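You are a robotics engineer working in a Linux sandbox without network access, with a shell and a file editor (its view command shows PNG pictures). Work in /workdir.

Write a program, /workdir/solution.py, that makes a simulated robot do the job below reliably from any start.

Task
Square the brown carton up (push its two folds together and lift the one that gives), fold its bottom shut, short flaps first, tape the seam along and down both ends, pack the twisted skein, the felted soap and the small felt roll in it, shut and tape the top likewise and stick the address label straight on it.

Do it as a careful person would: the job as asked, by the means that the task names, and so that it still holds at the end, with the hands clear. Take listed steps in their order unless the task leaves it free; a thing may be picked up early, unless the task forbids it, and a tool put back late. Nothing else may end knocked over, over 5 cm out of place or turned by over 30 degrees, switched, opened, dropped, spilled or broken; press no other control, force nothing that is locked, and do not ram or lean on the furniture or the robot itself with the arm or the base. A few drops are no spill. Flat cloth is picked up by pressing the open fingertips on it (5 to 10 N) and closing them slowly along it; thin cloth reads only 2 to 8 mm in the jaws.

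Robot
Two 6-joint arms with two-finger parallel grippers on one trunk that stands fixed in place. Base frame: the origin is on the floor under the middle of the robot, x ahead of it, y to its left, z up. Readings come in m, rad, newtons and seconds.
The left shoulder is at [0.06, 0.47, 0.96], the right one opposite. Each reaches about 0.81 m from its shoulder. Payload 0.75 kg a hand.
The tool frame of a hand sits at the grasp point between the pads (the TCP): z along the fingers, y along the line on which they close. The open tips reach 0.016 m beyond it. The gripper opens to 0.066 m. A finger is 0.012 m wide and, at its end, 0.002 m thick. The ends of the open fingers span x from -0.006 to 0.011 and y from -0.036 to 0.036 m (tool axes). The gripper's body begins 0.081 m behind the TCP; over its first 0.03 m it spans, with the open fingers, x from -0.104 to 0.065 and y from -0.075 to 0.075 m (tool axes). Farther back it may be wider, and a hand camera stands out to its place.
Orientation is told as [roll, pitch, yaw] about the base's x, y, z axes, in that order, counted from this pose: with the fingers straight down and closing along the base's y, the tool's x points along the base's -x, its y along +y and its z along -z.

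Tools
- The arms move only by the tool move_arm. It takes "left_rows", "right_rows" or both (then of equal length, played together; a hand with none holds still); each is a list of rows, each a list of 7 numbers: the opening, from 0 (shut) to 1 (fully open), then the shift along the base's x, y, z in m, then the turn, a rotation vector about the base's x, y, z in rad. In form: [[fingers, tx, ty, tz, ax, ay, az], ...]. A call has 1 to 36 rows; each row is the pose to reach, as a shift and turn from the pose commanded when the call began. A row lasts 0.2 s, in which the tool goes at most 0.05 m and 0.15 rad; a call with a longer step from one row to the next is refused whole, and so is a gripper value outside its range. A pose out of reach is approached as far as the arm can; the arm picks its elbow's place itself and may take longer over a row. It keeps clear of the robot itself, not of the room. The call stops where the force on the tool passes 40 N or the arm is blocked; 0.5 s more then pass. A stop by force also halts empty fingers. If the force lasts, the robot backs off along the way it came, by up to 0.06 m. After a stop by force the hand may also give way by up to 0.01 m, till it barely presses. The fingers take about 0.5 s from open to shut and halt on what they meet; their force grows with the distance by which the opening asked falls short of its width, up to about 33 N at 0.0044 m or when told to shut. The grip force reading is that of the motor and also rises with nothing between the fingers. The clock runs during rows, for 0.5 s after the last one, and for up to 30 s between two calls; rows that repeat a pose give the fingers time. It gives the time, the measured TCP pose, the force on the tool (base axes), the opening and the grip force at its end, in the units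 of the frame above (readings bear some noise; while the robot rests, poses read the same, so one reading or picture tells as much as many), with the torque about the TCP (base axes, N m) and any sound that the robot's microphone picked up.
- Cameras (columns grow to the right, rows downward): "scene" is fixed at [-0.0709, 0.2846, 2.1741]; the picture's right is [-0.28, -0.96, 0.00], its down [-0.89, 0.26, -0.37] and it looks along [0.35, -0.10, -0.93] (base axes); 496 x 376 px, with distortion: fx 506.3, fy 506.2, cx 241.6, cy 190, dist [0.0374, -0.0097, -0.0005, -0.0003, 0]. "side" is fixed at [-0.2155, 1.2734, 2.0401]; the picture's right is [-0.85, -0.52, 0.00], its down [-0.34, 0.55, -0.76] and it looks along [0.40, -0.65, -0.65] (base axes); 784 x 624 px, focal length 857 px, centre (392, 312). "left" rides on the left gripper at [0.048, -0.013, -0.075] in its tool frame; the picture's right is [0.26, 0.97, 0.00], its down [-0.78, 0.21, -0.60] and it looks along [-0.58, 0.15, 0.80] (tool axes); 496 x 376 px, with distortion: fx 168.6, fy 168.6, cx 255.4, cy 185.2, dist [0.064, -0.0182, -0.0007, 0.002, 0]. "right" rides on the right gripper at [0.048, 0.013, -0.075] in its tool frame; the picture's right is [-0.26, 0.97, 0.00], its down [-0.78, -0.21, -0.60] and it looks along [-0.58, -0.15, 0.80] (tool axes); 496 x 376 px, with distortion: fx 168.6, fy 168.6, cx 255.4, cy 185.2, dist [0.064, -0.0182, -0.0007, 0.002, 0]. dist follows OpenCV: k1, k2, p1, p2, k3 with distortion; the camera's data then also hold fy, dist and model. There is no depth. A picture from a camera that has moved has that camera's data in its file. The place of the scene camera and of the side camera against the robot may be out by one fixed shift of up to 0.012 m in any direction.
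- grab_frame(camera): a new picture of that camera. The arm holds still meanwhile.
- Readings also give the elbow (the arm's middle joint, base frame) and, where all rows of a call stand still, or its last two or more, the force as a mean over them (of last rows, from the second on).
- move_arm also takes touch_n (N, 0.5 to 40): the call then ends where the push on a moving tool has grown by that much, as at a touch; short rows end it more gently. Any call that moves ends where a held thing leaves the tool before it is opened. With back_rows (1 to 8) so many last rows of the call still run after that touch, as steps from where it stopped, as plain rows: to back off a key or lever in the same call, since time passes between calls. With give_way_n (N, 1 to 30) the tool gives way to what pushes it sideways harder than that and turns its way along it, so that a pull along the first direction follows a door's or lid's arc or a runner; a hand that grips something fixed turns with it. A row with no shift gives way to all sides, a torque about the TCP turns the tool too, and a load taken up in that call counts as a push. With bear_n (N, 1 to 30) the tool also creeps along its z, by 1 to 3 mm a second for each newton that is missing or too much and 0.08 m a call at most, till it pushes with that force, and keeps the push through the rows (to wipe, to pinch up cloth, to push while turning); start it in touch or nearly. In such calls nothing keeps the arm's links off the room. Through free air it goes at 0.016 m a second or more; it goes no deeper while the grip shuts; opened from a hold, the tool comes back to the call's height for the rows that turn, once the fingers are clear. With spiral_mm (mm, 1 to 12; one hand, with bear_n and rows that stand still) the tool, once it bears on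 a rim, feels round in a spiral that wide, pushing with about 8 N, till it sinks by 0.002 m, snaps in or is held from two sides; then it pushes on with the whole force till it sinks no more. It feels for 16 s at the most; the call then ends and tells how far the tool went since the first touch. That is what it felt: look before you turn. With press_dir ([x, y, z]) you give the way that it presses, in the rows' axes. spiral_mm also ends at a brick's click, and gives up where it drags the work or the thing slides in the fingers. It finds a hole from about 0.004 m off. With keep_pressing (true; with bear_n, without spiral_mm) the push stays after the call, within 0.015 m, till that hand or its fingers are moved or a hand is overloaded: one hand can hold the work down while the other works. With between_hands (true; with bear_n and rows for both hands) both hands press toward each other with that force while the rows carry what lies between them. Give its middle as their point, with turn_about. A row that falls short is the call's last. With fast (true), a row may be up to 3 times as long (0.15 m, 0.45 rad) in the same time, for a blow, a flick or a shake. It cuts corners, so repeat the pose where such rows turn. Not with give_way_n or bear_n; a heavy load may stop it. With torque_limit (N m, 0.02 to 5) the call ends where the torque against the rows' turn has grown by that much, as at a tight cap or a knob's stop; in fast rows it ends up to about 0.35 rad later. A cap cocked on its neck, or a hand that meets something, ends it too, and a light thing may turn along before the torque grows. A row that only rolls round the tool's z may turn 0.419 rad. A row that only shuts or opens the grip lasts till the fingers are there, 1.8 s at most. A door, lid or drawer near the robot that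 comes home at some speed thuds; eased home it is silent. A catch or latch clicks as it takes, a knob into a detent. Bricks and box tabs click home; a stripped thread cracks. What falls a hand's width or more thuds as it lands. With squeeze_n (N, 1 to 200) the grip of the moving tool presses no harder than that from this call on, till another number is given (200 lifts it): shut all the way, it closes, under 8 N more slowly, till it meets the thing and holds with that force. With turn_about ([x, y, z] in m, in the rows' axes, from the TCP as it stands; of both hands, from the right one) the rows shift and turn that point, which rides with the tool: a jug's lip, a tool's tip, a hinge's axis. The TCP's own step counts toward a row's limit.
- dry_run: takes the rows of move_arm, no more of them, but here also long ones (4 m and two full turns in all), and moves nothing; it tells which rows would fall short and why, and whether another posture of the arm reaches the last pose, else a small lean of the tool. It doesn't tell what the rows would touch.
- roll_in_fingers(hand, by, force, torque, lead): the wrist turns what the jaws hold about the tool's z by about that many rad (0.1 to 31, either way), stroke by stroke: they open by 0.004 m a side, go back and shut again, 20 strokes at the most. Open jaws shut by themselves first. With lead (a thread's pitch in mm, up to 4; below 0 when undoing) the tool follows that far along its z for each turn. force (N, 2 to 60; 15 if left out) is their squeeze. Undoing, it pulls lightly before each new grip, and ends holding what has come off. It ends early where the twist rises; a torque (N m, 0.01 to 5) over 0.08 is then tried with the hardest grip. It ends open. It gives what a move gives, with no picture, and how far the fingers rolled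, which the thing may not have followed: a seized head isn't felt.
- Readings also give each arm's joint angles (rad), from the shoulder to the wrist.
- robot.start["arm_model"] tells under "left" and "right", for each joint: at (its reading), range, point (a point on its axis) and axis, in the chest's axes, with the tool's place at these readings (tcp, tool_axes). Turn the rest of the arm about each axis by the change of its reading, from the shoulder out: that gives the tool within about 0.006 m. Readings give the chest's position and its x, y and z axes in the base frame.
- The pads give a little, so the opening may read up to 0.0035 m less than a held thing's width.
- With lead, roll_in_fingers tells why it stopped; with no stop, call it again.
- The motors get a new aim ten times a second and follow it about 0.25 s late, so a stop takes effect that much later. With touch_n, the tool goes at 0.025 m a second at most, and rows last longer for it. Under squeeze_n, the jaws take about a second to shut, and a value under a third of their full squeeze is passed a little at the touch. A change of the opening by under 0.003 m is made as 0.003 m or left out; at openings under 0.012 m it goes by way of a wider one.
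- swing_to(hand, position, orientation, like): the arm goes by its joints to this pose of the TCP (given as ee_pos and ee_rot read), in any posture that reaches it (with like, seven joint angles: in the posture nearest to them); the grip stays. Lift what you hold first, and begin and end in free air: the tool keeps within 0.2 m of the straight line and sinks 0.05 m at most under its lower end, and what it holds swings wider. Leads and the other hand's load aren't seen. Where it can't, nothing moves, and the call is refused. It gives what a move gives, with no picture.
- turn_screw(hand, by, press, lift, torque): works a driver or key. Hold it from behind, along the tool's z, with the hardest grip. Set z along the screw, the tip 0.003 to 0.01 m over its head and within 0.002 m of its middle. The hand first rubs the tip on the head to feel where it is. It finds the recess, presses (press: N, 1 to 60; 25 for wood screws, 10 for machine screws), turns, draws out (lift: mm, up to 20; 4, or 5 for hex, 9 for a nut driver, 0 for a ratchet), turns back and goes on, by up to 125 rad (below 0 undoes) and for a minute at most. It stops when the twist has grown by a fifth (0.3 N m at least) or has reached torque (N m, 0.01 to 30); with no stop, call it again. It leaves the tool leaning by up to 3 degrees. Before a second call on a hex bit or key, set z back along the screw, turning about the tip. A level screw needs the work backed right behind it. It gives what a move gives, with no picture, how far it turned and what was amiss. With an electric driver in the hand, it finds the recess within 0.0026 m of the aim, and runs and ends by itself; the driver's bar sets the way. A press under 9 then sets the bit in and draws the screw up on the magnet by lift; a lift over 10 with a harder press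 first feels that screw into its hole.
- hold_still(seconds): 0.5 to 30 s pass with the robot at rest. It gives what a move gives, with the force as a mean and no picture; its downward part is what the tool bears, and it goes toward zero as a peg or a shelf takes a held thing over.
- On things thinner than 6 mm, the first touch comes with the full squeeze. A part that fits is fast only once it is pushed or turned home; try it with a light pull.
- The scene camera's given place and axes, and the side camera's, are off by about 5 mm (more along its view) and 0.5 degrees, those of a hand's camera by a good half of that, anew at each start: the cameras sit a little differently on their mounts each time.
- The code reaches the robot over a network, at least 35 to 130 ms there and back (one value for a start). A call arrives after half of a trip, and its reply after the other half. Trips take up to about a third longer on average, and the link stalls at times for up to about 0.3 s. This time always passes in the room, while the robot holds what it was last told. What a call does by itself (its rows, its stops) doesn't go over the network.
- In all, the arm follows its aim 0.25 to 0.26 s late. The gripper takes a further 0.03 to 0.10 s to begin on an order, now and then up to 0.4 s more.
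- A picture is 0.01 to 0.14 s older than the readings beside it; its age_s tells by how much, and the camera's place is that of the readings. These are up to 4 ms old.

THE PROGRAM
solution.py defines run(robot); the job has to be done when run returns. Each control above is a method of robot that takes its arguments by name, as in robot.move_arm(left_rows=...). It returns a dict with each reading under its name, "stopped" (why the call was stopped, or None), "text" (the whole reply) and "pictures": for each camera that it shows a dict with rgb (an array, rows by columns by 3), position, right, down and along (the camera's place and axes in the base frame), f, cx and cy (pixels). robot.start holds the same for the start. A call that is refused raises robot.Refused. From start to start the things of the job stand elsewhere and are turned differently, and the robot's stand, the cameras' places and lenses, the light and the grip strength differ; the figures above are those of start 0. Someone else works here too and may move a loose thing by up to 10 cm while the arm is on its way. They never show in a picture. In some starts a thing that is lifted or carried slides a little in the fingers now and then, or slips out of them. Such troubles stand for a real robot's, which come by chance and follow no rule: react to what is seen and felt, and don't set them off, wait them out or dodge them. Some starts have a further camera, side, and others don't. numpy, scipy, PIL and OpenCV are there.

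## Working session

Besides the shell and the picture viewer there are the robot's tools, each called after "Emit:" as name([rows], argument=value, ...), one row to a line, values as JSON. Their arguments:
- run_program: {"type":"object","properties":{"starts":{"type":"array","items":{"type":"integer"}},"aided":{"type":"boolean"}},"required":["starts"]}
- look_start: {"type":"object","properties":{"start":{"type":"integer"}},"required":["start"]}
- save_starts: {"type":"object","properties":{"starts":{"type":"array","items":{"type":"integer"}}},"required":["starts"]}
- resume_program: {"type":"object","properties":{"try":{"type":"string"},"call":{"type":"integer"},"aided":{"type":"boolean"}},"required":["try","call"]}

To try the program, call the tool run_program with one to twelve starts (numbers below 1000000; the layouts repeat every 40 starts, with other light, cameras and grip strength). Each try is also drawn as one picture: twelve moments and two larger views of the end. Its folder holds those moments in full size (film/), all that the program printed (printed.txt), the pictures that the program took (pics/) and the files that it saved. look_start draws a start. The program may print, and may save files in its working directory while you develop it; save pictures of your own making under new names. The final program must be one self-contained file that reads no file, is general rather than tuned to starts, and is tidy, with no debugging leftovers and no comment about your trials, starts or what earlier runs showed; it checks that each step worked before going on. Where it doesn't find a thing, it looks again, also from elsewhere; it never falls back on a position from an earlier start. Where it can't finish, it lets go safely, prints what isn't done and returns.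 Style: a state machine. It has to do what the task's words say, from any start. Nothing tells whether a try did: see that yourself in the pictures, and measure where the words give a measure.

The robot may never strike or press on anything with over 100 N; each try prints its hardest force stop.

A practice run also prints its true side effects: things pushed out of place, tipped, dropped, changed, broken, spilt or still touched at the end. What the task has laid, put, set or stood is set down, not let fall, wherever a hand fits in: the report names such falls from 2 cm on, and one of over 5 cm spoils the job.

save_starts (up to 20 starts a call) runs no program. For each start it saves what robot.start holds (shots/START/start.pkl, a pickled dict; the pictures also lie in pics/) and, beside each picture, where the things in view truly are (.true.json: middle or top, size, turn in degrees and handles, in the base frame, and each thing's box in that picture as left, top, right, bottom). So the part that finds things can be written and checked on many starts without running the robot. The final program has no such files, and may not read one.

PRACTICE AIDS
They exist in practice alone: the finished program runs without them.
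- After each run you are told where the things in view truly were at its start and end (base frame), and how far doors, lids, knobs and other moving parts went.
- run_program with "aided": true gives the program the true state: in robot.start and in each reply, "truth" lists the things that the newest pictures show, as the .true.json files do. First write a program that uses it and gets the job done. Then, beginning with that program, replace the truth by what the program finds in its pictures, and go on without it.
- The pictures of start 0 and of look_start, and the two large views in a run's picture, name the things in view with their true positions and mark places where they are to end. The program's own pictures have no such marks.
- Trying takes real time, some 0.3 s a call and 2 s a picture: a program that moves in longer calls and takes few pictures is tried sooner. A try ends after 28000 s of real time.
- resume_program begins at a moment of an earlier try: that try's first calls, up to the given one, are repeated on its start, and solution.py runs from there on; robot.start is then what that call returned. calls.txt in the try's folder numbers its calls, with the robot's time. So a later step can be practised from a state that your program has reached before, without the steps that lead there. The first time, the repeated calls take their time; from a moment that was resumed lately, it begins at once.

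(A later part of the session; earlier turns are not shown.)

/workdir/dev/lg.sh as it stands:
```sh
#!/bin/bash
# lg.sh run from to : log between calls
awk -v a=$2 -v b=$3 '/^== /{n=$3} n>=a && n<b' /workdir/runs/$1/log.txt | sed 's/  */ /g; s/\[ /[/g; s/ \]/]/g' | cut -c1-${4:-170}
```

View /workdir/runs/150_start122/film.png

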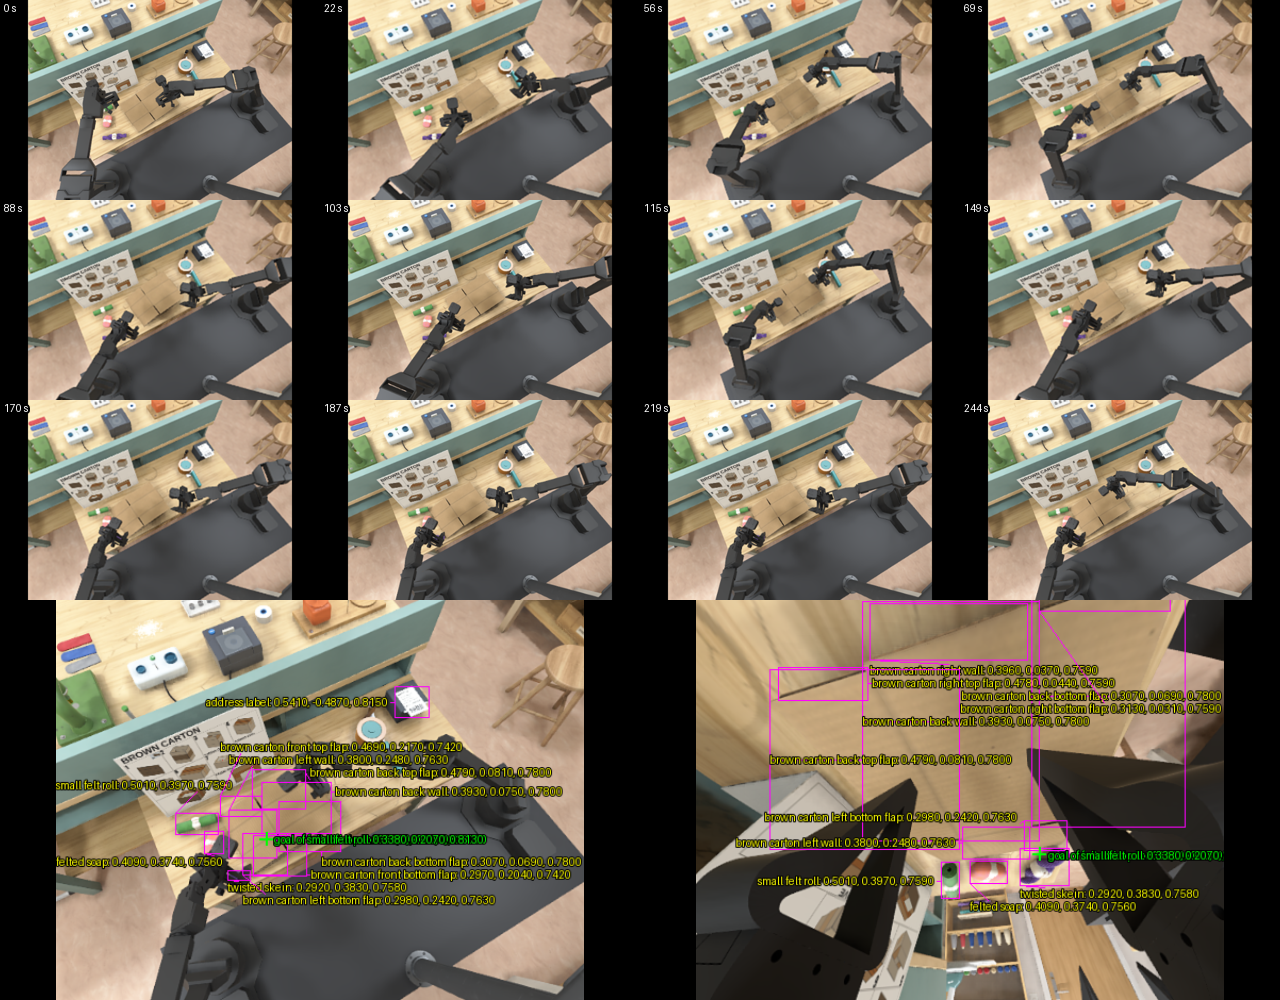

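```bash
cd /workdir && cat dev/src/b_eyes.py | sed -n 1,420p
```

```text
# ---------------------------------------------------------------- pictures

CARD = vec(170, 136, 99)
# Lowest and highest hue, saturation and brightness, once the carton has been made to look like CARD.
COLOURS = {"purple": ((240, 0.22, 30), (325, 1, 300)), "pink": ((335, 0.3, 120), (376, 1, 400)),
           "green": ((80, 0.28, 45), (140, 1, 300)), "teal": ((152, 0.34, 55), (200, 1, 300)),
           "white": ((0, 0, 150), (360, 0.17, 600)), "card": ((18, 0.25, 25), (46, 0.85, 260))}
# Parts of things: colour, height, middle, half sizes, corner radius, and half the width of a paper band round it.
PARTS = {"skein": [("purple", 0.018, (0, 0), (0.075, 0.018), 0.016, 0.018)],
         "roll": [("green", 0.019, (0, 0), (0.065, 0.019), 0.004, 0.018)],
         "soap": [("pink", 0.016, (0, 0), (0.041, 0.027), 0.018, 0.012)],
         "gun": [("teal", 0.054, (0.04, 0.0085), (0.037, 0.037), 0.037, 0), ("teal", 0.029, (-0.093, -0.018), (0.06, 0.012), 0.004, 0)],
         "label": [("white", 0.075, (0, 0), (0.057, 0.038), 0, 0)]}


class View:
    """One picture, with the place of its camera."""

    def __init__(self, picture, camera, arm=None, gain=1.0):
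        self.rgb, self.camera, self.arm, self.gain = np.ascontiguousarray(picture["rgb"]), camera, arm, gain
        self.given = np.array(picture["position"], float), np.column_stack([picture[k] for k in ("right", "down", "along")])
        self.K = np.array([[picture["f"], 0, picture["cx"]], [0, picture.get("fy", picture["f"]), picture["cy"]], [0, 0, 1]])
        self.dist = np.array(picture.get("dist", np.zeros(5)), float)
        if arm:
            self.raw, self.model = arm.raw, arm.fk(arm.raw[2])[:2]
        smooth = cv2.GaussianBlur(self.rgb.astype(np.float32), (0, 0), 0.8)
        self.log = np.log(smooth + 10)
        bright, dull = smooth.max(axis=2), smooth.min(axis=2)
        grey = ((bright < 115) & (bright - dull < 0.18 * bright + 5)).astype(np.uint8)
        self.robot = cv2.dilate(cv2.morphologyEx(grey, cv2.MORPH_OPEN, np.ones((4, 4))), np.ones((5, 5)))
        self.position, self.axes = self.given
        self.responses = {}

    def place(self, mount):
        """Correct the camera's place for its mount (turn, shift) and for the offsets of the arm that bears it."""
        position, axes = self.given
        position, axes = position + axes @ mount[3:], axes @ turn(mount[:3])
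        if self.arm:
            (p, _, q), (p0, R0) = self.raw, self.model
            p1, R1 = self.arm.pose(q + self.arm.offset)
            position, axes = p + p1 - p0 + R1 @ R0.T @ (position - p), R1 @ R0.T @ axes
        self.position, self.axes = position, axes
        return self

    def project(self, points):
        local = (points - self.position) @ self.axes
        depth = np.maximum(local[..., 2], 1e-6)
        x, y = local[..., 0] / depth, local[..., 1] / depth
        k1, k2, p1, p2, k3 = self.dist
        r2 = np.minimum(x * x + y * y, 4.0)
        scale = 1 + r2 * (k1 + r2 * (k2 + r2 * k3))
        u = (x * scale + 2 * p1 * x * y + p2 * (r2 + 2 * x * x)) * self.K[0, 0] + self.K[0, 2]
        v = (y * scale + 2 * p2 * x * y + p1 * (r2 + 2 * y * y)) * self.K[1, 1] + self.K[1, 2]
        return np.where((r2 < 4.0)[..., None], np.stack([u, v], axis=-1), -1e3)

    def bearings(self, pixels):
        """Directions in the camera's own axes."""
        flat = cv2.undistortPoints(np.asarray(pixels, float).reshape(-1, 1, 2), self.K, self.dist)[:, 0]
        return units(np.column_stack([flat, np.ones(len(flat))]))

    def on_plane(self, pixels, z):
        rays = self.bearings(pixels) @ self.axes.T
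        return self.position + rays * ((z - self.position[2]) / np.minimum(rays[:, 2:], -1e-3))

    @staticmethod
    def at(image, pixels, outside=0):
        column, row = np.rint(pixels[..., 0]).astype(int), np.rint(pixels[..., 1]).astype(int)
        inside = (column > 1) & (row > 1) & (column < image.shape[1] - 2) & (row < image.shape[0] - 2)
        values = image[row * inside, column * inside]
        values[~inside] = outside
        return values

    def clear(self, pixels):
        return self.at(self.robot, pixels, 1) == 0

    def mask(self, colour):
        """Which pixels have this colour; overexposed channels count as brighter, and dark print as part of white paper."""
        raw = cv2.GaussianBlur(self.rgb, (0, 0), 0.6)
        rgb = (raw * self.gain).astype(np.float32)
        brighter = rgb.max(axis=2, keepdims=True) if colour == "white" else 1.25 * rgb
        hsv = cv2.cvtColor(np.where(raw > 247, brighter, rgb), cv2.COLOR_RGB2HSV)
        low, high = COLOURS[colour]
        hsv[..., 0] = (hsv[..., 0] - low[0]) % 360 + low[0]
        mask = ((hsv >= low) & (hsv <= high)).all(axis=2).astype(np.uint8)
        if colour == "white":
            cv2.drawContours(mask, cv2.findContours(mask, cv2.RETR_EXTERNAL, cv2.CHAIN_APPROX_SIMPLE)[0], -1, 1, -1)
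        return mask

    def shows(self, colour, points):
        """1 where points have this colour, -1 where they have another, 0 where they can't be seen."""
        pixels = self.project(points)
        return np.where(self.at(self.mask(colour), pixels) > 0, 1.0, -1.0 * self.clear(pixels))

    def sees(self, points, panels):
        """Which points no panel (corner and two sides) hides."""
        seen = np.ones(len(points), bool)
        away = np.linalg.norm(points - self.position, axis=1)
        for corner, a, b in panels:
            inverse = np.linalg.inv(np.column_stack([a, b, np.cross(a, b)]))
            eye, ray = inverse @ (self.position - corner), (points - self.position) @ inverse.T
            k = -eye[2] / np.where(np.abs(ray[:, 2]) < 1e-9, 1e-9, ray[:, 2])
            hit = eye[:2] + k[:, None] * ray[:, :2]
            seen &= ~((k > 0) & ((1 - k) * away > 0.008) & (np.abs(hit - 0.5) < 0.51).all(axis=1))
        return seen

    def across(self, points, tangents):
        """Pixels of points on edges, and the directions across these edges."""
        pixels = self.project(points)
        along = units(self.project(points + 0.001 * tangents) - pixels)
        return pixels, along[..., ::-1] * [1, -1]

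    def edges(self, shape, window):
        """For the shape's points that show an edge within the window: their numbers and the planes that hold the edges."""
        points, tangents, panels = shape
        pixels, normals = self.across(points, tangents)
        which = np.flatnonzero(self.clear(pixels) & self.sees(points, panels))
        if not len(which):
            return which, np.zeros((0, 3)), 0
        pixels, normals = pixels[which], normals[which]
        width = np.clip(window * self.K[0, 0] / np.linalg.norm(points[which] - self.position, axis=1), 1.2, 9.0)[:, None]
        steps = np.arange(-16, 16.1, 0.5)
        line = (pixels[:, None] + steps[:, None] * normals[:, None]).astype(np.float32)
        profile = cv2.remap(self.log, line[..., 0], line[..., 1], cv2.INTER_LINEAR, borderMode=cv2.BORDER_REPLICATE)
        slope = np.linalg.norm(np.gradient(profile, axis=1), axis=2) * self.clear(line)
        weight = np.minimum(slope, 0.12) * np.exp(-0.5 * (steps / width) ** 2)
        found = weight.max(axis=1) > 0.018
        off = (weight ** 4 @ steps) / ((weight ** 4).sum(axis=1) + 1e-20)
        spot, along = pixels + off[:, None] * normals, normals[:, ::-1] * [1, -1]
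        return which[found], units(np.cross(self.bearings(spot), self.bearings(spot + along)))[found], len(which)

    def gaps(self, points, planes):
        """How far points lie off the planes of their edges, in units of the expected error."""
        local = (points - self.position) @ self.axes
        return (local * planes).sum(axis=1) / (0.0008 + 0.3 * np.linalg.norm(local, axis=1) / self.K[0, 0])

    def response(self, spread):
        """For six directions, how much of an edge lies within so many pixels, over what is usual around."""
        if spread in self.responses:
            return self.responses[spread]
        gx, gy = (cv2.Sobel(self.log, -1, *order, scale=0.125) for order in ((1, 0), (0, 1)))
        slopes = [np.linalg.norm(gx * cos(a) + gy * sin(a), axis=2) for a in range(0, 180, 30)]
        size = 2 * int(spread) + 1
        maps = []
        for k, slope in enumerate(slopes):
            edge = np.clip((slope - slopes[k - 3] - 0.008) / 0.05, 0, 1) * (self.robot == 0)
            edge = cv2.GaussianBlur(cv2.dilate(edge.astype(np.float32), np.ones((size, size))), (0, 0), 0.5 + 0.5 * spread)
            maps.append((edge - cv2.blur(edge, (8 * size + 9,) * 2)) * (self.robot == 0))
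        return self.responses.setdefault(spread, np.stack(maps, axis=-1))

    def match(self, response, points, tangents):
        """The response at points on edges."""
        pixels, normals = self.across(points, tangents)
        bins = np.rint(np.arctan2(normals[..., 1], normals[..., 0]) / math.radians(30)).astype(int) % 6
        return np.take_along_axis(self.at(response, pixels), bins[..., None], axis=-1)[..., 0]


def soften(residuals, scale):
    """Residuals whose squares grow only slowly beyond the scale, so that strays count little."""
    return scale * np.sign(residuals) * np.sqrt(np.log1p((residuals / scale) ** 2))


def outline(lines, panels=()):
    """A shape: points along lines (start, end, number of points), their directions, and the panels that may hide them."""
    points = [a + np.outer((np.arange(n) + 0.5) / n, b - a) for a, b, n in lines]
    return np.vstack(points), np.vstack([np.tile(unit(b - a), (n, 1)) for a, b, n in lines]), list(panels)


def moved(shape, t, R):
    points, tangents, panels = shape
    return points @ R.T + t, tangents @ R.T, [(R @ c + t, R @ a, R @ b) for c, a, b in panels]


def placed(shape, x, y, yaw):
    return moved(shape, vec(x, y, TABLE), rot(Z, yaw))


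def search(shape, views, guess, span, turn_span, step):
    """The places (x, y, yaw) on the table around a guess where a shape meets most edges, the best first."""
    offsets = np.arange(-span, span + 1e-6, step)
    shifts = np.array([(dx, dy, 0) for dx in offsets for dy in offsets])
    yaws = guess[2] + np.arange(-turn_span, turn_span + 1e-6, 400 * step)
    scores = np.zeros((len(yaws), len(shifts)))
    for view in views:
        response = view.response(min(4, int(0.6 * step * view.K[0, 0] / norm(view.position - level(guess)))))
        for k, yaw in enumerate(yaws):
            points, tangents, panels = placed(shape, *guess[:2], yaw)
            seen = np.flatnonzero(view.sees(points, panels))[::2]
            scores[k] += view.match(response, points[seen] + shifts[:, None], tangents[seen]).sum(axis=1)
    peaks = []
    for flat in np.argsort(-scores, axis=None)[:300]:
        k, i = divmod(flat, len(shifts))
        peak = vec(guess[0] + shifts[i, 0], guess[1] + shifts[i, 1], yaws[k])
        if all(norm((peak - other) * vec(1, 1, 0.002)) > 2.5 * step for other in peaks):
            peaks.append(peak)
    return peaks[:3]


def refine(shape_of, start, spread, views, windows=(0.007, 0.004, 0.003, 0.002), play=0.0):
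    """Fit the numbers of a shape to the edges in the views, whose cameras may be out of place by some play.

    Also gives the share of its visible points that lie on an edge.
    """
    y, share = np.zeros(len(start) + 3 * len(views) * bool(play)), 0.0

    def split(y):
        shifts = play * y[len(start):].reshape(-1, 3) if play else np.zeros((len(views), 3))
        return start + y[:len(start)] * spread, shifts

    def gaps(y):
        numbers, shifts = split(y)
        points = shape_of(numbers)[0]
        return np.concatenate([view.gaps(points[which] + shift, planes) for view, shift, (which, planes, _) in zip(views, shifts, found)])

    for window in windows:
        shape = shape_of(split(y)[0])
        found = [view.edges(moved(shape, shift, np.eye(3)), window) for view, shift in zip(views, split(y)[1])]
        y = least_squares(lambda y: np.r_[soften(gaps(y), 1.5), 2 * y], y, max_nfev=5).x
        share = (np.abs(gaps(y)) < 1.5).sum() / (sum(f[2] for f in found) + 20)
    return split(y)[0], share


def stencil(part, yaw, cell, size):
    """Weights on a grid: 1 on the turned part, -1 in a margin round it."""
    _, _, middle, half, radius, band = part
    steps = cell * np.arange(-size, size + 1)
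    local = np.abs(np.stack(np.meshgrid(steps, steps, indexing="ij"), axis=-1) @ rot(Z, yaw)[:2, :2] - middle)
    out = local - half + radius
    gap = np.linalg.norm(np.maximum(out, 0), axis=2) + np.minimum(out.max(axis=2), 0) - radius
    weight = np.interp(gap, [-0.004, 0.004, 0.009, 0.013], [1, -1, -1, 0])
    return (weight * (local[..., 0] >= band)).astype(np.float32)


def spot(name, views, guess, span, base=TABLE):
    """The place (x, y, yaw) of a thing within a span of a guess, by its colours; and how well it shows."""
    parts = PARTS[name]
    radius = max(norm(np.abs(part[2]) + part[3]) for part in parts) + 0.013
    place, yaws = vec(*guess[:2], 0), np.arange(-90, 90, 7.5)
    for cell, span in ((0.005, span), (0.002, 0.016)):
        size, reach = round(radius / cell), round(span / cell)
        steps = cell * np.arange(-size - reach, size + reach + 1)
        grid = np.stack(np.meshgrid(place[0] + steps, place[1] + steps, [base], indexing="ij"), axis=-1)[:, :, 0]
        scores, whole = 0.0, 0.0
        for part in parts:
            shown = np.array([view.shows(part[0], grid + part[1] * Z) for view in views])
            seen = np.abs(shown).sum(axis=0)
            evidence = ((shown.sum(axis=0) + seen) / (2 * seen + 1e-6) - 0.3 * (seen > 0)).astype(np.float32)
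            stencils = [stencil(part, place[2] + yaw, cell, size) for yaw in yaws]
            scores = scores + np.array([cv2.matchTemplate(evidence, s, cv2.TM_CCORR) for s in stencils])
            whole += (stencils[0] * ((stencils[0] > 0) - 0.3)).sum()
        weight = np.maximum(0.0, scores - scores.max() + (1e-6 if cell > 0.002 else 0.04) * whole)
        shifts = steps[size:-size]
        place += [np.sum(weight * axis) / weight.sum() for axis in (shifts[:, None], shifts, yaws[:, None, None])]
        yaws = np.arange(-15, 15.1, 1.5)
    return place, scores.max() / whole


def label_offset(view, place):
    """How far the label on its dispenser lies off this place as one near view has it, and how well it shows."""
    _, height, _, half, *_ = PARTS["label"][0]
    corners = [vec(a * half[0], b * half[1], height) for a, b in ((1, 1), (1, -1), (-1, -1), (-1, 1))]
    shape = outline([(corners[k - 1], corners[k], 20) for k in range(4)])
    view.robot[:] = 0
    view.log[:] = cv2.GaussianBlur(0.4 * view.mask("white"), (0, 0), 1.2)[..., None]
    off, share = refine(lambda x: moved(shape, level(place) + x[:3], rot(Z, place[2] + x[3])), np.zeros(4), (0.03, 0.03, 0.03, 8),
                        [view], (0.008, 0.005, 0.003, 0.002, 0.002))
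    return off[:3], share


def flat_carton():
    """The flat carton about the middle of its lower long wall; x runs from its left fold to its right fold."""
    lines = [(vec(-0.105, -0.05, 0.004), vec(-0.105, 0.05, 0.004), 8), (vec(0.245, -0.05, 0.008), vec(0.245, 0.05, 0.008), 8)]
    for k in (1, -1):
        for (x0, y0), (x1, y1), z, n in (((-0.1, 0.1215), (0.03, 0.1215), 0.002, 10), ((0.04, 0.1215), (0.24, 0.1215), 0.011, 16),
                                         ((-0.1015, 0.055), (-0.1015, 0.115), 0.004, 6), ((0.035, 0.055), (0.035, 0.115), 0.01, 6),
                                         ((0.2415, 0.055), (0.2415, 0.115), 0.008, 6)):
            lines.append((vec(x0, k * y0, z), vec(x1, k * y1, z), n))
    return outline(lines)


def find_flat(views, guess, span, turn_span):
    """The place of the flat carton, and how well it shows."""
    flat = flat_carton()
    best = sorted(views, key=lambda v: -v.clear(v.project(placed(flat, *guess)[0])).sum())[:5]
    return max((refine(lambda x: placed(flat, *x), peak, (0.02, 0.02, 5), views)
                for peak in search(flat, best, guess, span, turn_span, 0.012)), key=lambda fit: fit[1])


FAR, LEFT, NEAR, RIGHT = range(4)
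FLAPS = LEFT, RIGHT, FAR, NEAR


class Carton:
    """The squared carton. Its numbers: x, y, heading of the far end, shear, and the angles of the upper flaps."""

    # How it is turned from standing, how high the middle of its walls lies and how far it reaches below that.
    POSES = {"lying": (rot(X, 90), 0.074, 0.1205), "bottom up": (np.eye(3), 0.1215, 0.1205),
             "on end": (rot(Y, -90), 0.109, 0.052), "upright": (np.eye(3), 0.052, 0.052)}

    def __init__(self, pose, x, y, yaw, shear=0.0):
        self.pose, self.numbers = pose, vec(x, y, yaw, shear, 0, 0, 0, 0)
        self.attitude, self.lift, self.foot = self.POSES[pose]

    def at(self, place):
        """The same carton in another place."""
        twin = Carton(self.pose, *place)
        twin.numbers[3:] = self.numbers[3:]
        return twin

    @property
    def middle(self):
        return level(self.numbers, TABLE + self.lift)

    @property
    def top(self):
        return self.middle + 0.053 * Z

    @property
    def yaw(self):
        return self.numbers[2]

    @property
    def flaps(self):
        return self.numbers[4:]

    @staticmethod
    def creases(shear):
        """For each flap: the middle of its crease, half the crease's run, and the direction into the carton."""
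        end, across = (LONG / 2 + 0.002) * X, (SHORT / 2 + 0.002) * heading(90 + shear)
        return [(k * middle + (HIGH / 2 - lower) * Z, k * run, k * inward) for k in (1, -1)
                for middle, run, inward, lower in ((end, across, -heading(shear), 0.004), (across, end, -Y, 0.0))]

    def crease(self, flap):
        """The middle of a crease, its direction, the direction into the carton and that of the flap when it stands."""
        axes, (middle, run, inward) = rot(Z, self.yaw) @ self.attitude, self.creases(self.numbers[3])[flap]
        return self.middle + axes @ middle, axes @ unit(run), axes @ inward, axes @ Z

    def on_flap(self, flap, angle, radius, off=0.0):
        """A point so far from the crease and so far off the outer face."""
        middle, _, inward, up = self.crease(flap)
        return middle + (radius * sin(angle) - off * cos(angle)) * inward + (radius * cos(angle) + off * sin(angle)) * up

    def pinched(self, flap, angle, along, tilt, roll, radius=0.05):
        """The pose of a hand with a flap between its fingers; they lean by tilt in its plane."""
        _, run, inward, up = self.crease(flap)
        axes = np.column_stack([run, np.cross(up, run), up]) @ lean(0, tilt, roll)
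        return self.on_flap(flap, angle, radius) + along * run, rot(np.cross(up, inward), angle) @ axes

    def shape(self, numbers, flaps=FLAPS, walls=True):
        """The edges of these flaps and of the walls."""
        lines, panels, creases = [], [], self.creases(numbers[3])
        for flap, (middle, run, inward) in enumerate(creases):
            angle, n = numbers[4 + flap], round(norm(run) / 0.008)
            out, half, foot = FLAP * (sin(angle) * inward + cos(angle) * Z), run - BOARD * unit(run), level(middle, -self.foot)
            panels += [(middle - half, 2 * half, out), (foot - run, 2 * run, middle - foot)]
            if flap in flaps:
                lines += [(middle + out - half, middle + out + half, n)]
                lines += [(middle + k * half + 0.15 * out, middle + k * half + out, 5) for k in (1, -1)]
            if walls:
                corner = foot + run * (-1) ** flap - 0.0012 * (inward + creases[(flap + 1) % 4][2])
                lines += [(foot - run - 0.0017 * inward, foot + run - 0.0017 * inward, n), (middle - half, middle + half, n // 2 + 2),
                          (corner, level(corner, HIGH / 2), round((self.foot + HIGH / 2) / 0.013))]
        lift = self.lift * (cos(numbers[3]) if self.pose == "lying" else 1.0)
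        return placed(moved(outline(lines, panels), lift * Z, self.attitude), *numbers[:3])

    def looks(self, numbers):
        """What gives its shape near these numbers: shut, it shows no flaps, for tape may hide the seam."""
        return functools.partial(self.shape, flaps=FLAPS if min(numbers[5], numbers[7]) < 75 else ())

    def blocks(self):
        return [(c + (a + b) / 2, np.column_stack([unit(a), unit(b), unit(np.cross(a, b))]), vec(norm(a), norm(b), BOARD) / 2)
                for c, a, b in self.shape(self.numbers)[2]]

    def flap_angle(self, numbers, flap, views):
        """The angle at which a flap meets most of the edges that the rest of the carton does not account for."""
        points, tangents, panels = self.shape(numbers, set(FLAPS) - {flap})
        angles = np.arange(-90, 91, 4.0) if flap % 2 else np.arange(-28, 121, 4.0)
        shapes = [self.shape(np.where(np.arange(8) == 4 + flap, angle, numbers), [flap], False) for angle in angles]
        scores = np.zeros(len(angles))
        for view in views:
            away = norm(view.position - self.crease(flap)[0])
            spread, weight = int(np.clip(0.0035 * view.K[0, 0] / away, 1, 4)), np.interp(away, [0.12, 0.22, 1], [0.15, 1, 2])
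            dashes = view.project(points[:, None] + tangents[:, None] * vec([-0.012], [0.012]))[view.sees(points, panels)]
            fresh = cv2.polylines(1 - view.robot, np.rint(dashes[dashes.min(axis=(1, 2)) > -900]).astype(np.int32), False, 0, 2 * spread + 2)
            foreign = (1 - view.robot) * (1 - view.mask("card"))
            for k, (edge, along, hiding) in enumerate(shapes):
                gain = (view.match(view.response(spread), edge, along) - 0.25) * view.at(fresh, view.project(edge)) * view.sees(edge, hiding)
                face = (edge + edge.mean(axis=0)) / 2
                loss = view.at(foreign, view.project(face))[view.sees(face, hiding)].sum()
                scores[k] += weight * (gain[:-10].sum() + gain[-10:].sum() / 2 - 0.25 * loss)
        if flap % 2 and numbers[8 - flap] > 75:
            scores[-1] = max(0.0, scores[-1])
        return angles[np.argmax(scores - np.minimum(0.04 * np.abs(angles - numbers[4 + flap]), 1.5))]

    def fit(self, views, span, flaps=()):
        """Its numbers within a span of its place, with the angles of these flaps sought anew; and how well they show."""
        fits, body = [], moved(self.looks(self.numbers)(np.r_[0, 0, 0, self.numbers[3:]]), -TABLE * Z, np.eye(3))
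        shears = self.numbers[3] + (vec(0, -14, 14) if span and self.pose == "bottom up" and min(self.flaps) < 45 else vec(0))
        for peak in search(body, views, self.numbers[:3], span, 8 + 220 * span, 0.006 if span < 0.05 else 0.012) if span else [self.numbers[:3]]:
            numbers = max((refine(self.looks(self.numbers), np.r_[peak, shear, self.flaps], (0.02, 0.02, 8, 15) + (1,) * 4, views, (0.012, 0.008))
                           for shear in shears), key=lambda fit: fit[1])[0]
            if flaps and (Carton(self.pose, *numbers[:3]).tape_shown(views)[:7] > 0.3).sum() >= 4:
                numbers[4:] = 90
            else:
                for flap in flaps:
                    numbers[4 + flap] = self.flap_angle(numbers, flap, views)
            fits.append(refine(self.looks(numbers), numbers, (0.02, 0.02, 8, 10) + (8,) * 4, views, (0.008, 0.005, 0.003, 0.002), 0.0025))
        return max(fits, key=lambda fit: fit[1])

    def tape_shown(self, views):
        """Along the seam, then on the end walls: how much more orange the middle is than the card beside it."""
        end, axes = LONG / 2 + 0.004, rot(Z, self.yaw)
        spots = [(vec(x, 0, 0), Z) for x in np.linspace(-0.09, 0.09, 7)] + [(vec(k * end, 0, -z), k * X) for k in (1, -1) for z in (0.016, 0.03)]

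        def contrast(view, point, normal):
            pixels = view.project(self.top + (point + np.outer((-0.008, 0, 0.008, -0.055, -0.045, 0.045, 0.055), Y)) @ axes.T)
            clear, orange = view.clear(pixels), view.at(view.log, pixels) @ vec(1, 0, -1)
            if unit(view.position - self.top - axes @ point) @ axes @ normal < (0.15 if view.arm else 0.35) or not (clear[1] and clear[3:].any()):
                return -math.inf
```

```bash
cd /workdir && for r in 120 121 123 125 126 127; do echo $r; grep -E "square:15(5[4-9]|6)" runs/150_start$r/log.txt | sed 's/  */ /g; s/\[ /[/g; s/ \]/]/g' | cut -c1-190; done; sed -n '28,34p' runs/150_start122/forces.txt | cut -c1-110
```

```text
120
 [54 81s square:1554] l [0.411 0.228 0.743] e[1 -1 1] r0 F[-3 20 -1] w0.0399 r [0.447 -0.118 0.744] e[1 2 0] r1 F[3 -18 1] w0.0
 [55 84s square:1556] l [0.409 0.228 0.741] e[0 -1 0] r1 F[5 6 -3] w0.0402 r [0.445 -0.099 0.815] e[1 3 1] r0 F[1 -9 0] w0.0
 [56 87s square:1562] l [0.415 0.153 0.75] e[-2 -4 1] r1 F[-5 5 3] w0.0399 r [0.435 -0.037 0.879] e[-4 15 20] r3 F[-2 -6 12] w0.0
 [57 89s square:1564] r [0.432 -0.029 0.878] e[-3 8 2] r1 F[-3 -7 11] w0.0
 [58 92s square:1565] l [0.399 0.328 0.93] e[0 -1 -1] r0 F[2 -1 -4] w0.0399
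 [59 97s square:1566] r [0.434 0.076 0.841] e[10 5 28] r3 F[-6 -13 20] w0.0
 REACH square:1566 right short 0.008 to [0.422 0.064 0.827] q [0.92 0.94 0.9 0.21 0.91 -0.85]
 [60 102s square:1567] r [0.435 -0.057 0.956] e[1 4 -1] r0 F[8 11 0] w0.0
 REACH square:1567 right short 0.008 to [0.434 -0.061 0.973] q [0.83 0.82 0.58 0. 1.75 -0.85]
121
 [54 80s square:1554] l [0.42 0.211 0.738] e[1 -1 0] r1 F[-4 23 4] w0.0401 r [0.377 -0.138 0.747] e[1 0 1] r1 F[-7 -23 3] w0.0
 [55 84s square:1556] l [0.42 0.208 0.737] e[2 -4 -1] r0 F[7 6 0] w0.0399 r [0.381 -0.119 0.818] e[2 1 2] r0 F[-1 -9 -3] w0.0
 [56 87s square:1562] l [0.412 0.157 0.743] e[1 2 -2] r1 F[-4 8 3] w0.0401 r [0.391 -0.048 0.882] e[4 7 20] r3 F[-3 -6 13] w0.0
 [57 89s square:1564] r [0.391 -0.042 0.881] e[0 5 4] r1 F[-3 -7 13] w0.0
 [58 92s square:1565] l [0.431 0.312 0.927] e[0 0 -1] r0 F[1 1 -4] w0.0401
 [59 97s square:1566] r [0.412 0.062 0.833] e[8 2 17] r2 F[-5 -10 16] w0.0
 [60 102s square:1567] r [0.392 -0.067 0.959] e[3 0 -3] r1 F[8 10 1] w0.0
123
 [44 64s square:1554] l [0.382 0.237 0.738] e[0 0 1] r0 F[-4 23 2] w0.0399 r [0.354 -0.117 0.745] e[0 1 1] r1 F[-5 -22 3] w0.0
 [45 68s square:1556] l [0.383 0.236 0.737] e[1 -2 0] r0 F[9 6 -3] w0.04 r [0.357 -0.098 0.815] e[2 1 1] r1 F[0 -10 -1] w0.0
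 [46 71s square:1562] l [0.376 0.157 0.745] e[1 -1 -1] r0 F[-4 6 3] w0.04 r [0.361 -0.046 0.88] e[2 11 20] r3 F[-2 -5 14] w0.0
 [47 72s square:1564] r [0.361 -0.04 0.879] e[0 6 3] r1 F[-2 -5 12] w0.0
 [48 75s square:1565] l [0.39 0.335 0.926] e[0 -2 -1] r0 F[1 0 -4] w0.04
 [49 81s square:1566] r [0.381 0.069 0.841] e[10 6 27] r3 F[-6 -13 21] w0.0
 [50 85s square:1567] r [0.361 -0.065 0.955] e[1 0 -5] r0 F[7 9 1] w0.0
125
 [79 132s square:1554] l [0.353 0.265 0.739] e[1 -1 1] r1 F[-8 20 -1] w0.0399 r [0.434 -0.076 0.747] e[-1 -1 0] r0 F[-2 -23 1] w0.0
 [80 135s square:1556] l [0.352 0.251 0.743] e[-1 -15 5] r2 F[5 -4 -4] w0.0399 r [0.399 -0.029 0.817] e[-31 29 0] r4 F[1 0 -5] w0.0
 [81 138s square:1558] l [0.353 0.255 0.741] e[1 -11 3] r1 F[-3 3 1] w0.0399 r [0.416 -0.053 0.763] e[-18 22 6] r3 F[2 2 3] w0.0
 [82 140s square:1559] l [0.342 0.294 0.831] e[-1 0 0] r0 F[-2 0 -6] w0.0399 r [0.425 -0.093 0.849] e[0 0 -4] r0 F[0 0 -5] w0.0
 [99 160s square:1554] l [0.35 0.247 0.738] e[0 -1 0] r0 F[-8 21 0] w0.0399 r [0.435 -0.094 0.745] e[0 0 -1] r0 F[11 -13 -3] w0.0
 [100 164s square:1556] l [0.349 0.245 0.737] e[-1 -3 -1] r1 F[4 6 -6] w0.0399 r [0.429 -0.074 0.819] e[-1 2 3] r1 F[1 -10 0] w0.0
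 [101 167s square:1562] l [0.37 0.152 0.746] e[-3 -3 0] r1 F[-5 5 3] w0.0401 r [0.418 -0.036 0.881] e[-6 13 20] r3 F[-1 -5 12] w0.0
 [102 169s square:1564] r [0.416 -0.03 0.88] e[-3 6 3] r1 F[-1 -5 11] w0.0
 [103 172s square:1565] l [0.327 0.342 0.928] e[1 -2 1] r1 F[0 0 -4] w0.0399
 [104 178s square:1566] r [0.402 0.072 0.843] e[10 3 28] r3 F[-6 -14 21] w0.0
 [105 182s square:1567] r [0.424 -0.057 0.956] e[0 -1 -5] r1 F[1 2 -4] w0.0
126
 [57 84s square:1554] l [0.431 0.213 0.74] e[1 -1 1] r0 F[-7 23 2] w0.0399 r [0.441 -0.133 0.747] e[0 2 2] r0 F[-5 -23 2] w0.0
 [58 88s square:1556] l [0.43 0.211 0.738] e[0 -3 -1] r0 F[6 6 0] w0.0399 r [0.442 -0.113 0.816] e[1 2 1] r1 F[1 -8 -2] w0.0
 [59 90s square:1562] l [0.43 0.151 0.745] e[-2 -2 -1] r1 F[-5 8 4] w0.0401 r [0.439 -0.044 0.88] e[-1 10 20] r3 F[-2 -7 12] w0.0
 [60 92s square:1564] r [0.438 -0.038 0.879] e[-1 5 3] r1 F[-2 -6 12] w0.0
 [61 95s square:1565] l [0.428 0.311 0.927] e[2 -2 -1] r0 F[1 0 -4] w0.0399
 [62 101s square:1566] r [0.442 0.066 0.825] e[6 1 11] r1 F[-6 -10 11] w0.0
 REACH square:1566 right short 0.003 to [0.433 0.058 0.828] q [0.91 0.92 0.93 0.19 0.89 -0.78]
 [63 106s square:1567] r [0.44 -0.063 0.955] e[1 1 -5] r0 F[1 2 -3] w0.0
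 REACH square:1567 right short 0.003 to [0.439 -0.064 0.976] q [0.81 0.8 0.59 0. 1.75 -0.79]
127
 [44 68s square:1554] l [0.325 0.193 0.742] e[1 -1 0] r0 F[-8 20 3] w0.0401 r [0.44 -0.139 0.745] e[1 0 -1] r1 F[12 -13 -2] w0.0
 [45 72s square:1556] l [0.325 0.192 0.741] e[2 -3 -1] r0 F[3 2 -5] w0.0401 r [0.433 -0.118 0.818] e[1 3 2] r1 F[4 -8 0] w0.0
 [46 75s square:1562] l [0.34 0.143 0.751] e[0 -4 2] r1 F[-4 5 4] w0.0401 r [0.402 -0.037 0.88] e[-7 16 19] r3 F[-2 -6 10] w0.0
 [47 76s square:1564] r [0.396 -0.028 0.877] e[-6 9 2] r1 F[-1 -5 8] w0.0
 [48 80s square:1565] l [0.293 0.288 0.931] e[2 0 0] r0 F[1 1 -4] w0.04
 [49 85s square:1566] r [0.375 0.071 0.842] e[9 5 28] r3 F[-7 -14 21] w0.0
 [50 90s square:1567] r [0.41 -0.057 0.956] e[1 -1 -4] r0 F[2 2 -4] w0.0
52 0.787 -0.346 0.0 2.536 0.293 0.328 -0.475 4.3 -3.8 -0.7 0.16 0.14 -0.07 1.075 0.026 0.0 2.154 -0.213 0.365 
56 0.787 -0.346 0.0 2.538 0.293 0.328 -0.475 3.2 -3.4 0.6 0.14 0.13 -0.08 0.731 0.618 0.0 1.365 0.206 1.079 -0
57 0.787 -0.346 0.0 2.538 0.293 0.328 -0.475 3.6 -4.0 0.5 0.14 0.12 -0.06 0.716 0.602 0.0 1.368 0.209 1.114 -0
58 0.867 -0.195 0.0 2.368 0.157 0.344 -0.271 -3.2 5.1 -0.1 -0.01 0.07 0.03 0.927 -0.084 0.0 2.246 0.063 0.377 
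62 0.649 0.326 0.0 1.871 0.049 0.876 -0.867 -6.4 3.5 0.1 -0.14 -0.14 0.06 0.546 0.482 0.0 1.635 0.321 0.96 -1.
66 0.649 0.496 0.0 1.906 0.056 0.675 -0.876 0.6 0.1 2.8 0.15 0.12 -0.08 0.546 0.63 0.0 1.669 0.365 0.796 -1.31
67 0.651 0.539 0.0 1.915 0.07 0.62 -0.895 -4.2 2.9 11.8 0.31 0.0 -0.02 0.545 0.663 0.0 1.676 0.389 0.75 -1.346
```

```bash
cd /workdir && dev/lg.sh 150_start125 456 502 200; dev/lg.sh 150_start125 32 66 200 | grep -E "==|flat|choose"
```

```text
== take_gun 456
 choose right [40.0, 0.0] [0.8 0.4 1.7 -0.8 0.5 -2.] 0.64
 [457 789s travel:552] r [0.499 -0.149 0.887] e[-1 1 1] r0 F[1 1 3] w0.0659
 spot gun [0.536 -0.13 11.527] 0.87 err [-4. 3.] 1
 [460 791s reach_for:1308] r [0.5 -0.156 0.797] e[0 0 0] r1 F[1 1 3] w0.0659
 spot gun [0.534 -0.131 10.943] 0.91 err [-6. 2.] -0
 [462 792s grasp_gun:1831] r [0.501 -0.156 0.757] e[1 -1 0] r0 F[-4 -4 3] w0.0659
 [463 794s jaws:421] r [0.501 -0.156 0.757] e[1 0 0] r0 F[-2 -1 1] w0.0216
 STOP 464 in row 10 (right hand): the held thing left the tool; the commanded pose is now th
 TROUBLE stopped in row 10 (right hand): the held thing left the tool; the commanded pose is now the measured one
 [464 797s take_gun:1844] r [0.502 -0.155 0.884] e[0 0 0] r0 F[-1 0 1] w0.0 T0.10 g26
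 ^ raised in take_gun:1844
== recover 464
 [465 799s free_hands:1254] r [0.464 -0.182 0.993] e[-3 -2 -11] r1 F[0 0 -4] w0.0
 [466 800s settle:432] r [0.467 -0.18 1.003] e[0 1 -1] r0 F[0 0 -5] w0.0
 [467 802s jaws:421] l [0.314 0.066 0.847] e[1 -1 4] r1 F[-1 0 4] w0.0659
 [468 803s let_go:1607] l [0.297 0.075 0.897] e[1 -1 2] r1 F[0 0 -5] w0.0659
 [469 806s free_hands:1254] l [0.277 0.104 1.019] e[0 -3 3] r1 F[0 -1 -5] w0.0659
== inspect 469
 [470 814s travel:552] l [0.341 0.207 1.037] e[0 -3 4] r1 F[0 -2 -4] w0.0659 r [0.342 -0.127 1.033] e[1 1 0] r0 F[1 1 -3] w0.0659
 fit 473 upright 0.386 0.040 -26 sh-0 q0.92 1,1,-0@94/93 2,1,-0@55/52 1,1,-0@93/87 2,1,-0@54/53 1s
 FIT 473 upr 0.386 0.040 -26 sh-0 q0.92 1,1,-0@94/93 2,1,-0@55/52 1,1,-0@93/87 2,1,-0@54/53
== fold_right 473
 choose right [0.0, 35.0, -90.0] [1. 0.1 2.1 0.2 0.3 -1.9] 0.44
 [474 818s travel:552] r [0.295 -0.086 0.9] e[1 0 1] r0 F[0 0 2] w0.0659
 [475 819s fold_right:1780] r [0.305 -0.069 0.879] e[1 -1 0] r0 F[-4 -4 1] w0.0659
 [476 822s fold_right:1781] r [0.335 0.001 0.823] e[-3 -2 -3] r1 F[0 -1 15] w0.0659 l [0.342 0.207 1.038] e[0 -3 5] r1 F[3 -3 1] w0.0659
 fit 479 upright 0.386 0.040 -26 sh0 q0.87 1,1,-0@93/93 2,1,-0@53/52 1,1,-0@91/90 2,1,-0@89/90 0s
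 FIT 479 upr 0.386 0.040 -26 sh0 q0.87 1,1,-0@93/93 2,1,-0@53/52 1,1,-0@91/90 2,1,-0@89/90
 tips [-112. 131. 193.] [-29. -58. -22.]
== fold_left 479
 [480 827s travel:552] l [0.323 0.074 0.924] e[0 -1 3] r0 F[0 -1 3] w0.0659
 [481 830s fold_left:1806] l [0.312 0.069 0.841] e[-8 -1 -3] r2 F[-5 4 19] w0.0546
 [482 832s fold_left:1807] r [0.309 -0.052 0.903] e[-1 2 -1] r0 F[4 5 -2] w0.0659
 [483 836s travel:552] r [0.341 -0.128 1.032] e[0 1 -2] r0 F[0 0 -5] w0.0659
 fit 486 upright 0.386 0.040 -25 sh-1 q0.85 2,2,-0@90/93 3,1,-0@90/90 1,1,-0@90/90 2,2,-0@90/90 0s
 FIT 486 upr 0.386 0.040 -25 sh-1 q0.85 2,2,-0@90/93 3,1,-0@90/90 1,1,-0@90/90 2,2,-0@90/90
 tips [-79. -6. -3.]
== take_gun 486
 choose right [40.0, 0.0] [0.8 0.2 2. -0.9 0.5 -1.8] 0.67
 [487 842s travel:552] r [0.455 -0.183 0.888] e[-1 0 2] r0 F[0 0 3] w0.0659
 spot gun [0.52 -0.187 22.641] 0.80 err [-4. 3.] 2
 choose right [40.0, -6.0] [0.6 0.2 2. -0.7 0.3 -2.2] 1.28
 [490 844s travel:552] r [0.49 -0.22 0.887] e[-1 0 0] r0 F[5 4 -2] w0.0659
 spot gun [0.52 -0.187 21.183] 0.84 err [-4. 3.] 0
 [493 846s reach_for:1308] r [0.496 -0.219 0.813] e[6 0 16] r3 F[-9 -4 20] w0.0659
 spot gun [0.519 -0.189 20.462] 0.91 err [-5. 1.] -1
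 TEXT time_s: 846.9 | left_ee_pos: [0.3085, 0.0759, 0.8617] | left_ee_rot: [0.015, -0.606, -0.442] | left_force: [-3.0, 3.2, 5.1] | left_wrist_torque: [-0.17, 0.07, -0.16] | left_width: 0.0521 | left_
 STOP 495 in row 3 (right hand): the force on the tool passed its limit at 48 N (the reading
 TROUBLE stopped in row 3 (right hand): the force on the tool passed its limit at 48 N (the readings are from after the stop); the commanded pose is now the measured one
 [495 847s grasp_gun:1831] r [0.5 -0.217 0.813] e[0 0 0] r0 F[1 0 3] w0.0659
 ^ raised in grasp_gun:1831
== recover 495
 [496 848s jaws:421] r [0.499 -0.217 0.813] e[0 0 0] r0 F[3 2 0] w0.0659
 [497 850s let_go:1607] r [0.474 -0.226 0.864] e[-3 -3 1] r1 F[5 3 -4] w0.0659
 [498 853s free_hands:1254] r [0.44 -0.245 0.984] e[-4 -3 1] r1 F[0 -1 -5] w0.0659
 [499 854s jaws:421] l [0.312 0.067 0.843] e[0 0 1] r0 F[-2 2 4] w0.0653
 [500 856s let_go:1607] l [0.296 0.075 0.898] e[2 -2 2] r0 F[1 0 -4] w0.0659
 [501 858s free_hands:1254] l [0.276 0.107 1.02] e[1 -1 4] r0 F[1 -1 -4] w0.0659
== inspect 501
 [502 865s travel:552] l [0.343 0.207 1.038] e[2 -3 5] r1 F[1 -1 -3] w0.0659 r [0.335 -0.132 1.033] e[-6 -3 0] r1 F[-4 -4 -3] w0.0659
 fit 505 upright 0.385 0.040 -25 sh-0 q0.93 2,0,-0@95/93 2,1,-0@53/52 1,1,-0@92/87 1,1,-0@55/53 1s
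 FIT 505 upr 0.385 0.040 -25 sh-0 q0.93 2,0,-0@95/93 2,1,-0@53/52 1,1,-0@92/87 1,1,-0@55/53
== make_room 32
== slide 32
 choose left [0.07, -36.914, 0.0] [0.6 0.6 1.5 0. 1.1 -0.] 0.05
 choose right [0.17, 53.418, 12.0] [0.9 1.1 0.6 0. 1.3 -0.] 7.74
 choose left [-0.06, -25.531, 0.0] [0.4 0.3 2. 0. 0.9 -0.] 0.70
 choose right [0.2, 51.352, 12.0] [0.9 1.1 0.6 0. 1.3 -0.] 6.03
 choose left [0.07, -36.914, 0.0] [0.6 0.6 1.5 0. 1.1 -0.] 0.05
 flat [0.423 0.247 -72.145] 0.68 None
 flat [0.424 0.244 -72.056] 0.66 None
 flat [0.423 0.247 -72.542] 0.69 None
 flat [0.425 0.245 -72.407] 0.67 None
== inspect_lying 36
 flat [0.421 0.249 -71.95] 0.81 ([0.422, 0.247, 0.742], -72.0)
 flat [0.42 0.248 -72.622] 0.83 ([0.422, 0.247, 0.742], -72.0)
== make_room 40
== slide 40
 choose left [0.07, -37.103, 0.0] [0.6 0.6 1.5 0. 1.1 -0.] 0.07
 choose right [0.17, 53.53, 12.0] [0.9 1.1 0.6 0. 1.3 -0.] 7.47
 choose left [-0.06, -25.632, 0.0] [0.4 0.3 2. 0. 0.9 -0.] 0.71
 choose right [0.2, 51.471, 12.0] [0.9 1.1 0.6 0. 1.3 -0.] 5.73
 choose left [0.07, -37.103, 0.0] [0.6 0.6 1.5 0. 1.1 -0.] 0.07
 flat [0.422 0.247 -72.15] 0.72 None
 flat [0.425 0.246 -72.914] 0.71 None
 flat [0.422 0.247 -72.269] 0.72 None
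 flat [0.426 0.246 -73.071] 0.69 None
== inspect_lying 44
 flat [0.421 0.249 -72.116] 0.82 ([0.422, 0.247, 0.742], -72.0)
 flat [0.422 0.248 -72.267] 0.83 ([0.422, 0.247, 0.742], -72.0)
== make_room 48
== slide 48
 choose left [0.07, -36.97, 0.0] [0.6 0.6 1.5 0. 1.1 -0.] 0.07
 choose right [0.17, 53.326, 12.0] [0.9 1.1 0.6 0. 1.3 -0.] 7.65
 choose left [-0.06, -25.614, 0.0] [0.4 0.3 2. 0. 0.9 -0.] 0.71
 choose right [0.2, 51.258, 12.0] [0.9 1.1 0.6 0. 1.3 -0.] 5.93
 choose left [0.07, -36.97, 0.0] [0.6 0.6 1.5 0. 1.1 -0.] 0.07
 flat [0.422 0.247 -72.163] 0.73 None
 flat [0.427 0.246 -73.437] 0.71 None
 flat [0.422 0.247 -72.254] 0.72 None
 flat [0.427 0.246 -73.459] 0.70 None
== inspect_lying 52
 flat [0.421 0.249 -72.] 0.83 ([0.422, 0.247, 0.742], -72.0)
 flat [0.42 0.248 -72.657] 0.82 ([0.422, 0.247, 0.742], -72.0)
== make_room 56
== slide 56
 choose left [0.07, -37.142, 0.0] [0.6 0.6 1.5 0. 1.1 -0.] 0.07
 choose right [0.17, 53.523, 12.0] [0.9 1.1 0.6 0. 1.3 -0.] 7.43
 choose left [-0.06, -25.677, 0.0] [0.4 0.3 2. 0. 0.9 -0.] 0.71
 choose right [0.2, 51.464, 12.0] [0.9 1.1 0.6 0. 1.3 -0.] 5.68
 choose left [0.07, -37.142, 0.0] [0.6 0.6 1.5 0. 1.1 -0.] 0.07
 flat [0.422 0.247 -72.094] 0.71 None
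 flat [0.425 0.246 -72.741] 0.71 None
 flat [0.422 0.247 -72.246] 0.70 None
 flat [0.425 0.246 -72.929] 0.72 None
== inspect_lying 62
 flat [0.38 0.163 -76.665] 0.87 ([0.378, 0.161, 0.742], -76.0)
 flat [0.378 0.162 -76.423] 0.86 ([0.378, 0.161, 0.742], -76.0)
```

```bash
cd /workdir && ls runs/150_start125/pics | grep png | awk -F_ '$1>=555 && $1<=625' | tr '\n' ' '; grep -n -E "^ *(46[0-5]|49[0-6])\b" runs/150_start125/calls.txt | cut -c1-160
```

```text
559_left.png 560_right.png 561_scene.png 565_left.png 566_right.png 567_scene.png 572_left.png 573_right.png 574_scene.png 576_right.png 577_scene.png 587_left.png 588_right.png 589_scene.png 593_left.png 594_right.png 595_scene.png 600_left.png 601_right.png 602_scene.png 604_right.png 605_scene.png 607_right.png 616_left.png 617_right.png 618_scene.png 622_left.png 623_right.png 624_scene.png 460:460 790.6 s move_arm
461:461 790.7 s grab_frame
462:462 792.4 s move_arm
463:463 793.9 s move_arm
464:464 796.9 s move_arm
465:465 799.4 s move_arm
490:490 843.6 s move_arm
491:491 843.6 s grab_frame
492:492 843.7 s grab_frame
493:493 845.6 s move_arm
494:494 845.7 s grab_frame
495:495 846.9 s move_arm
496:496 848.2 s move_arm
```

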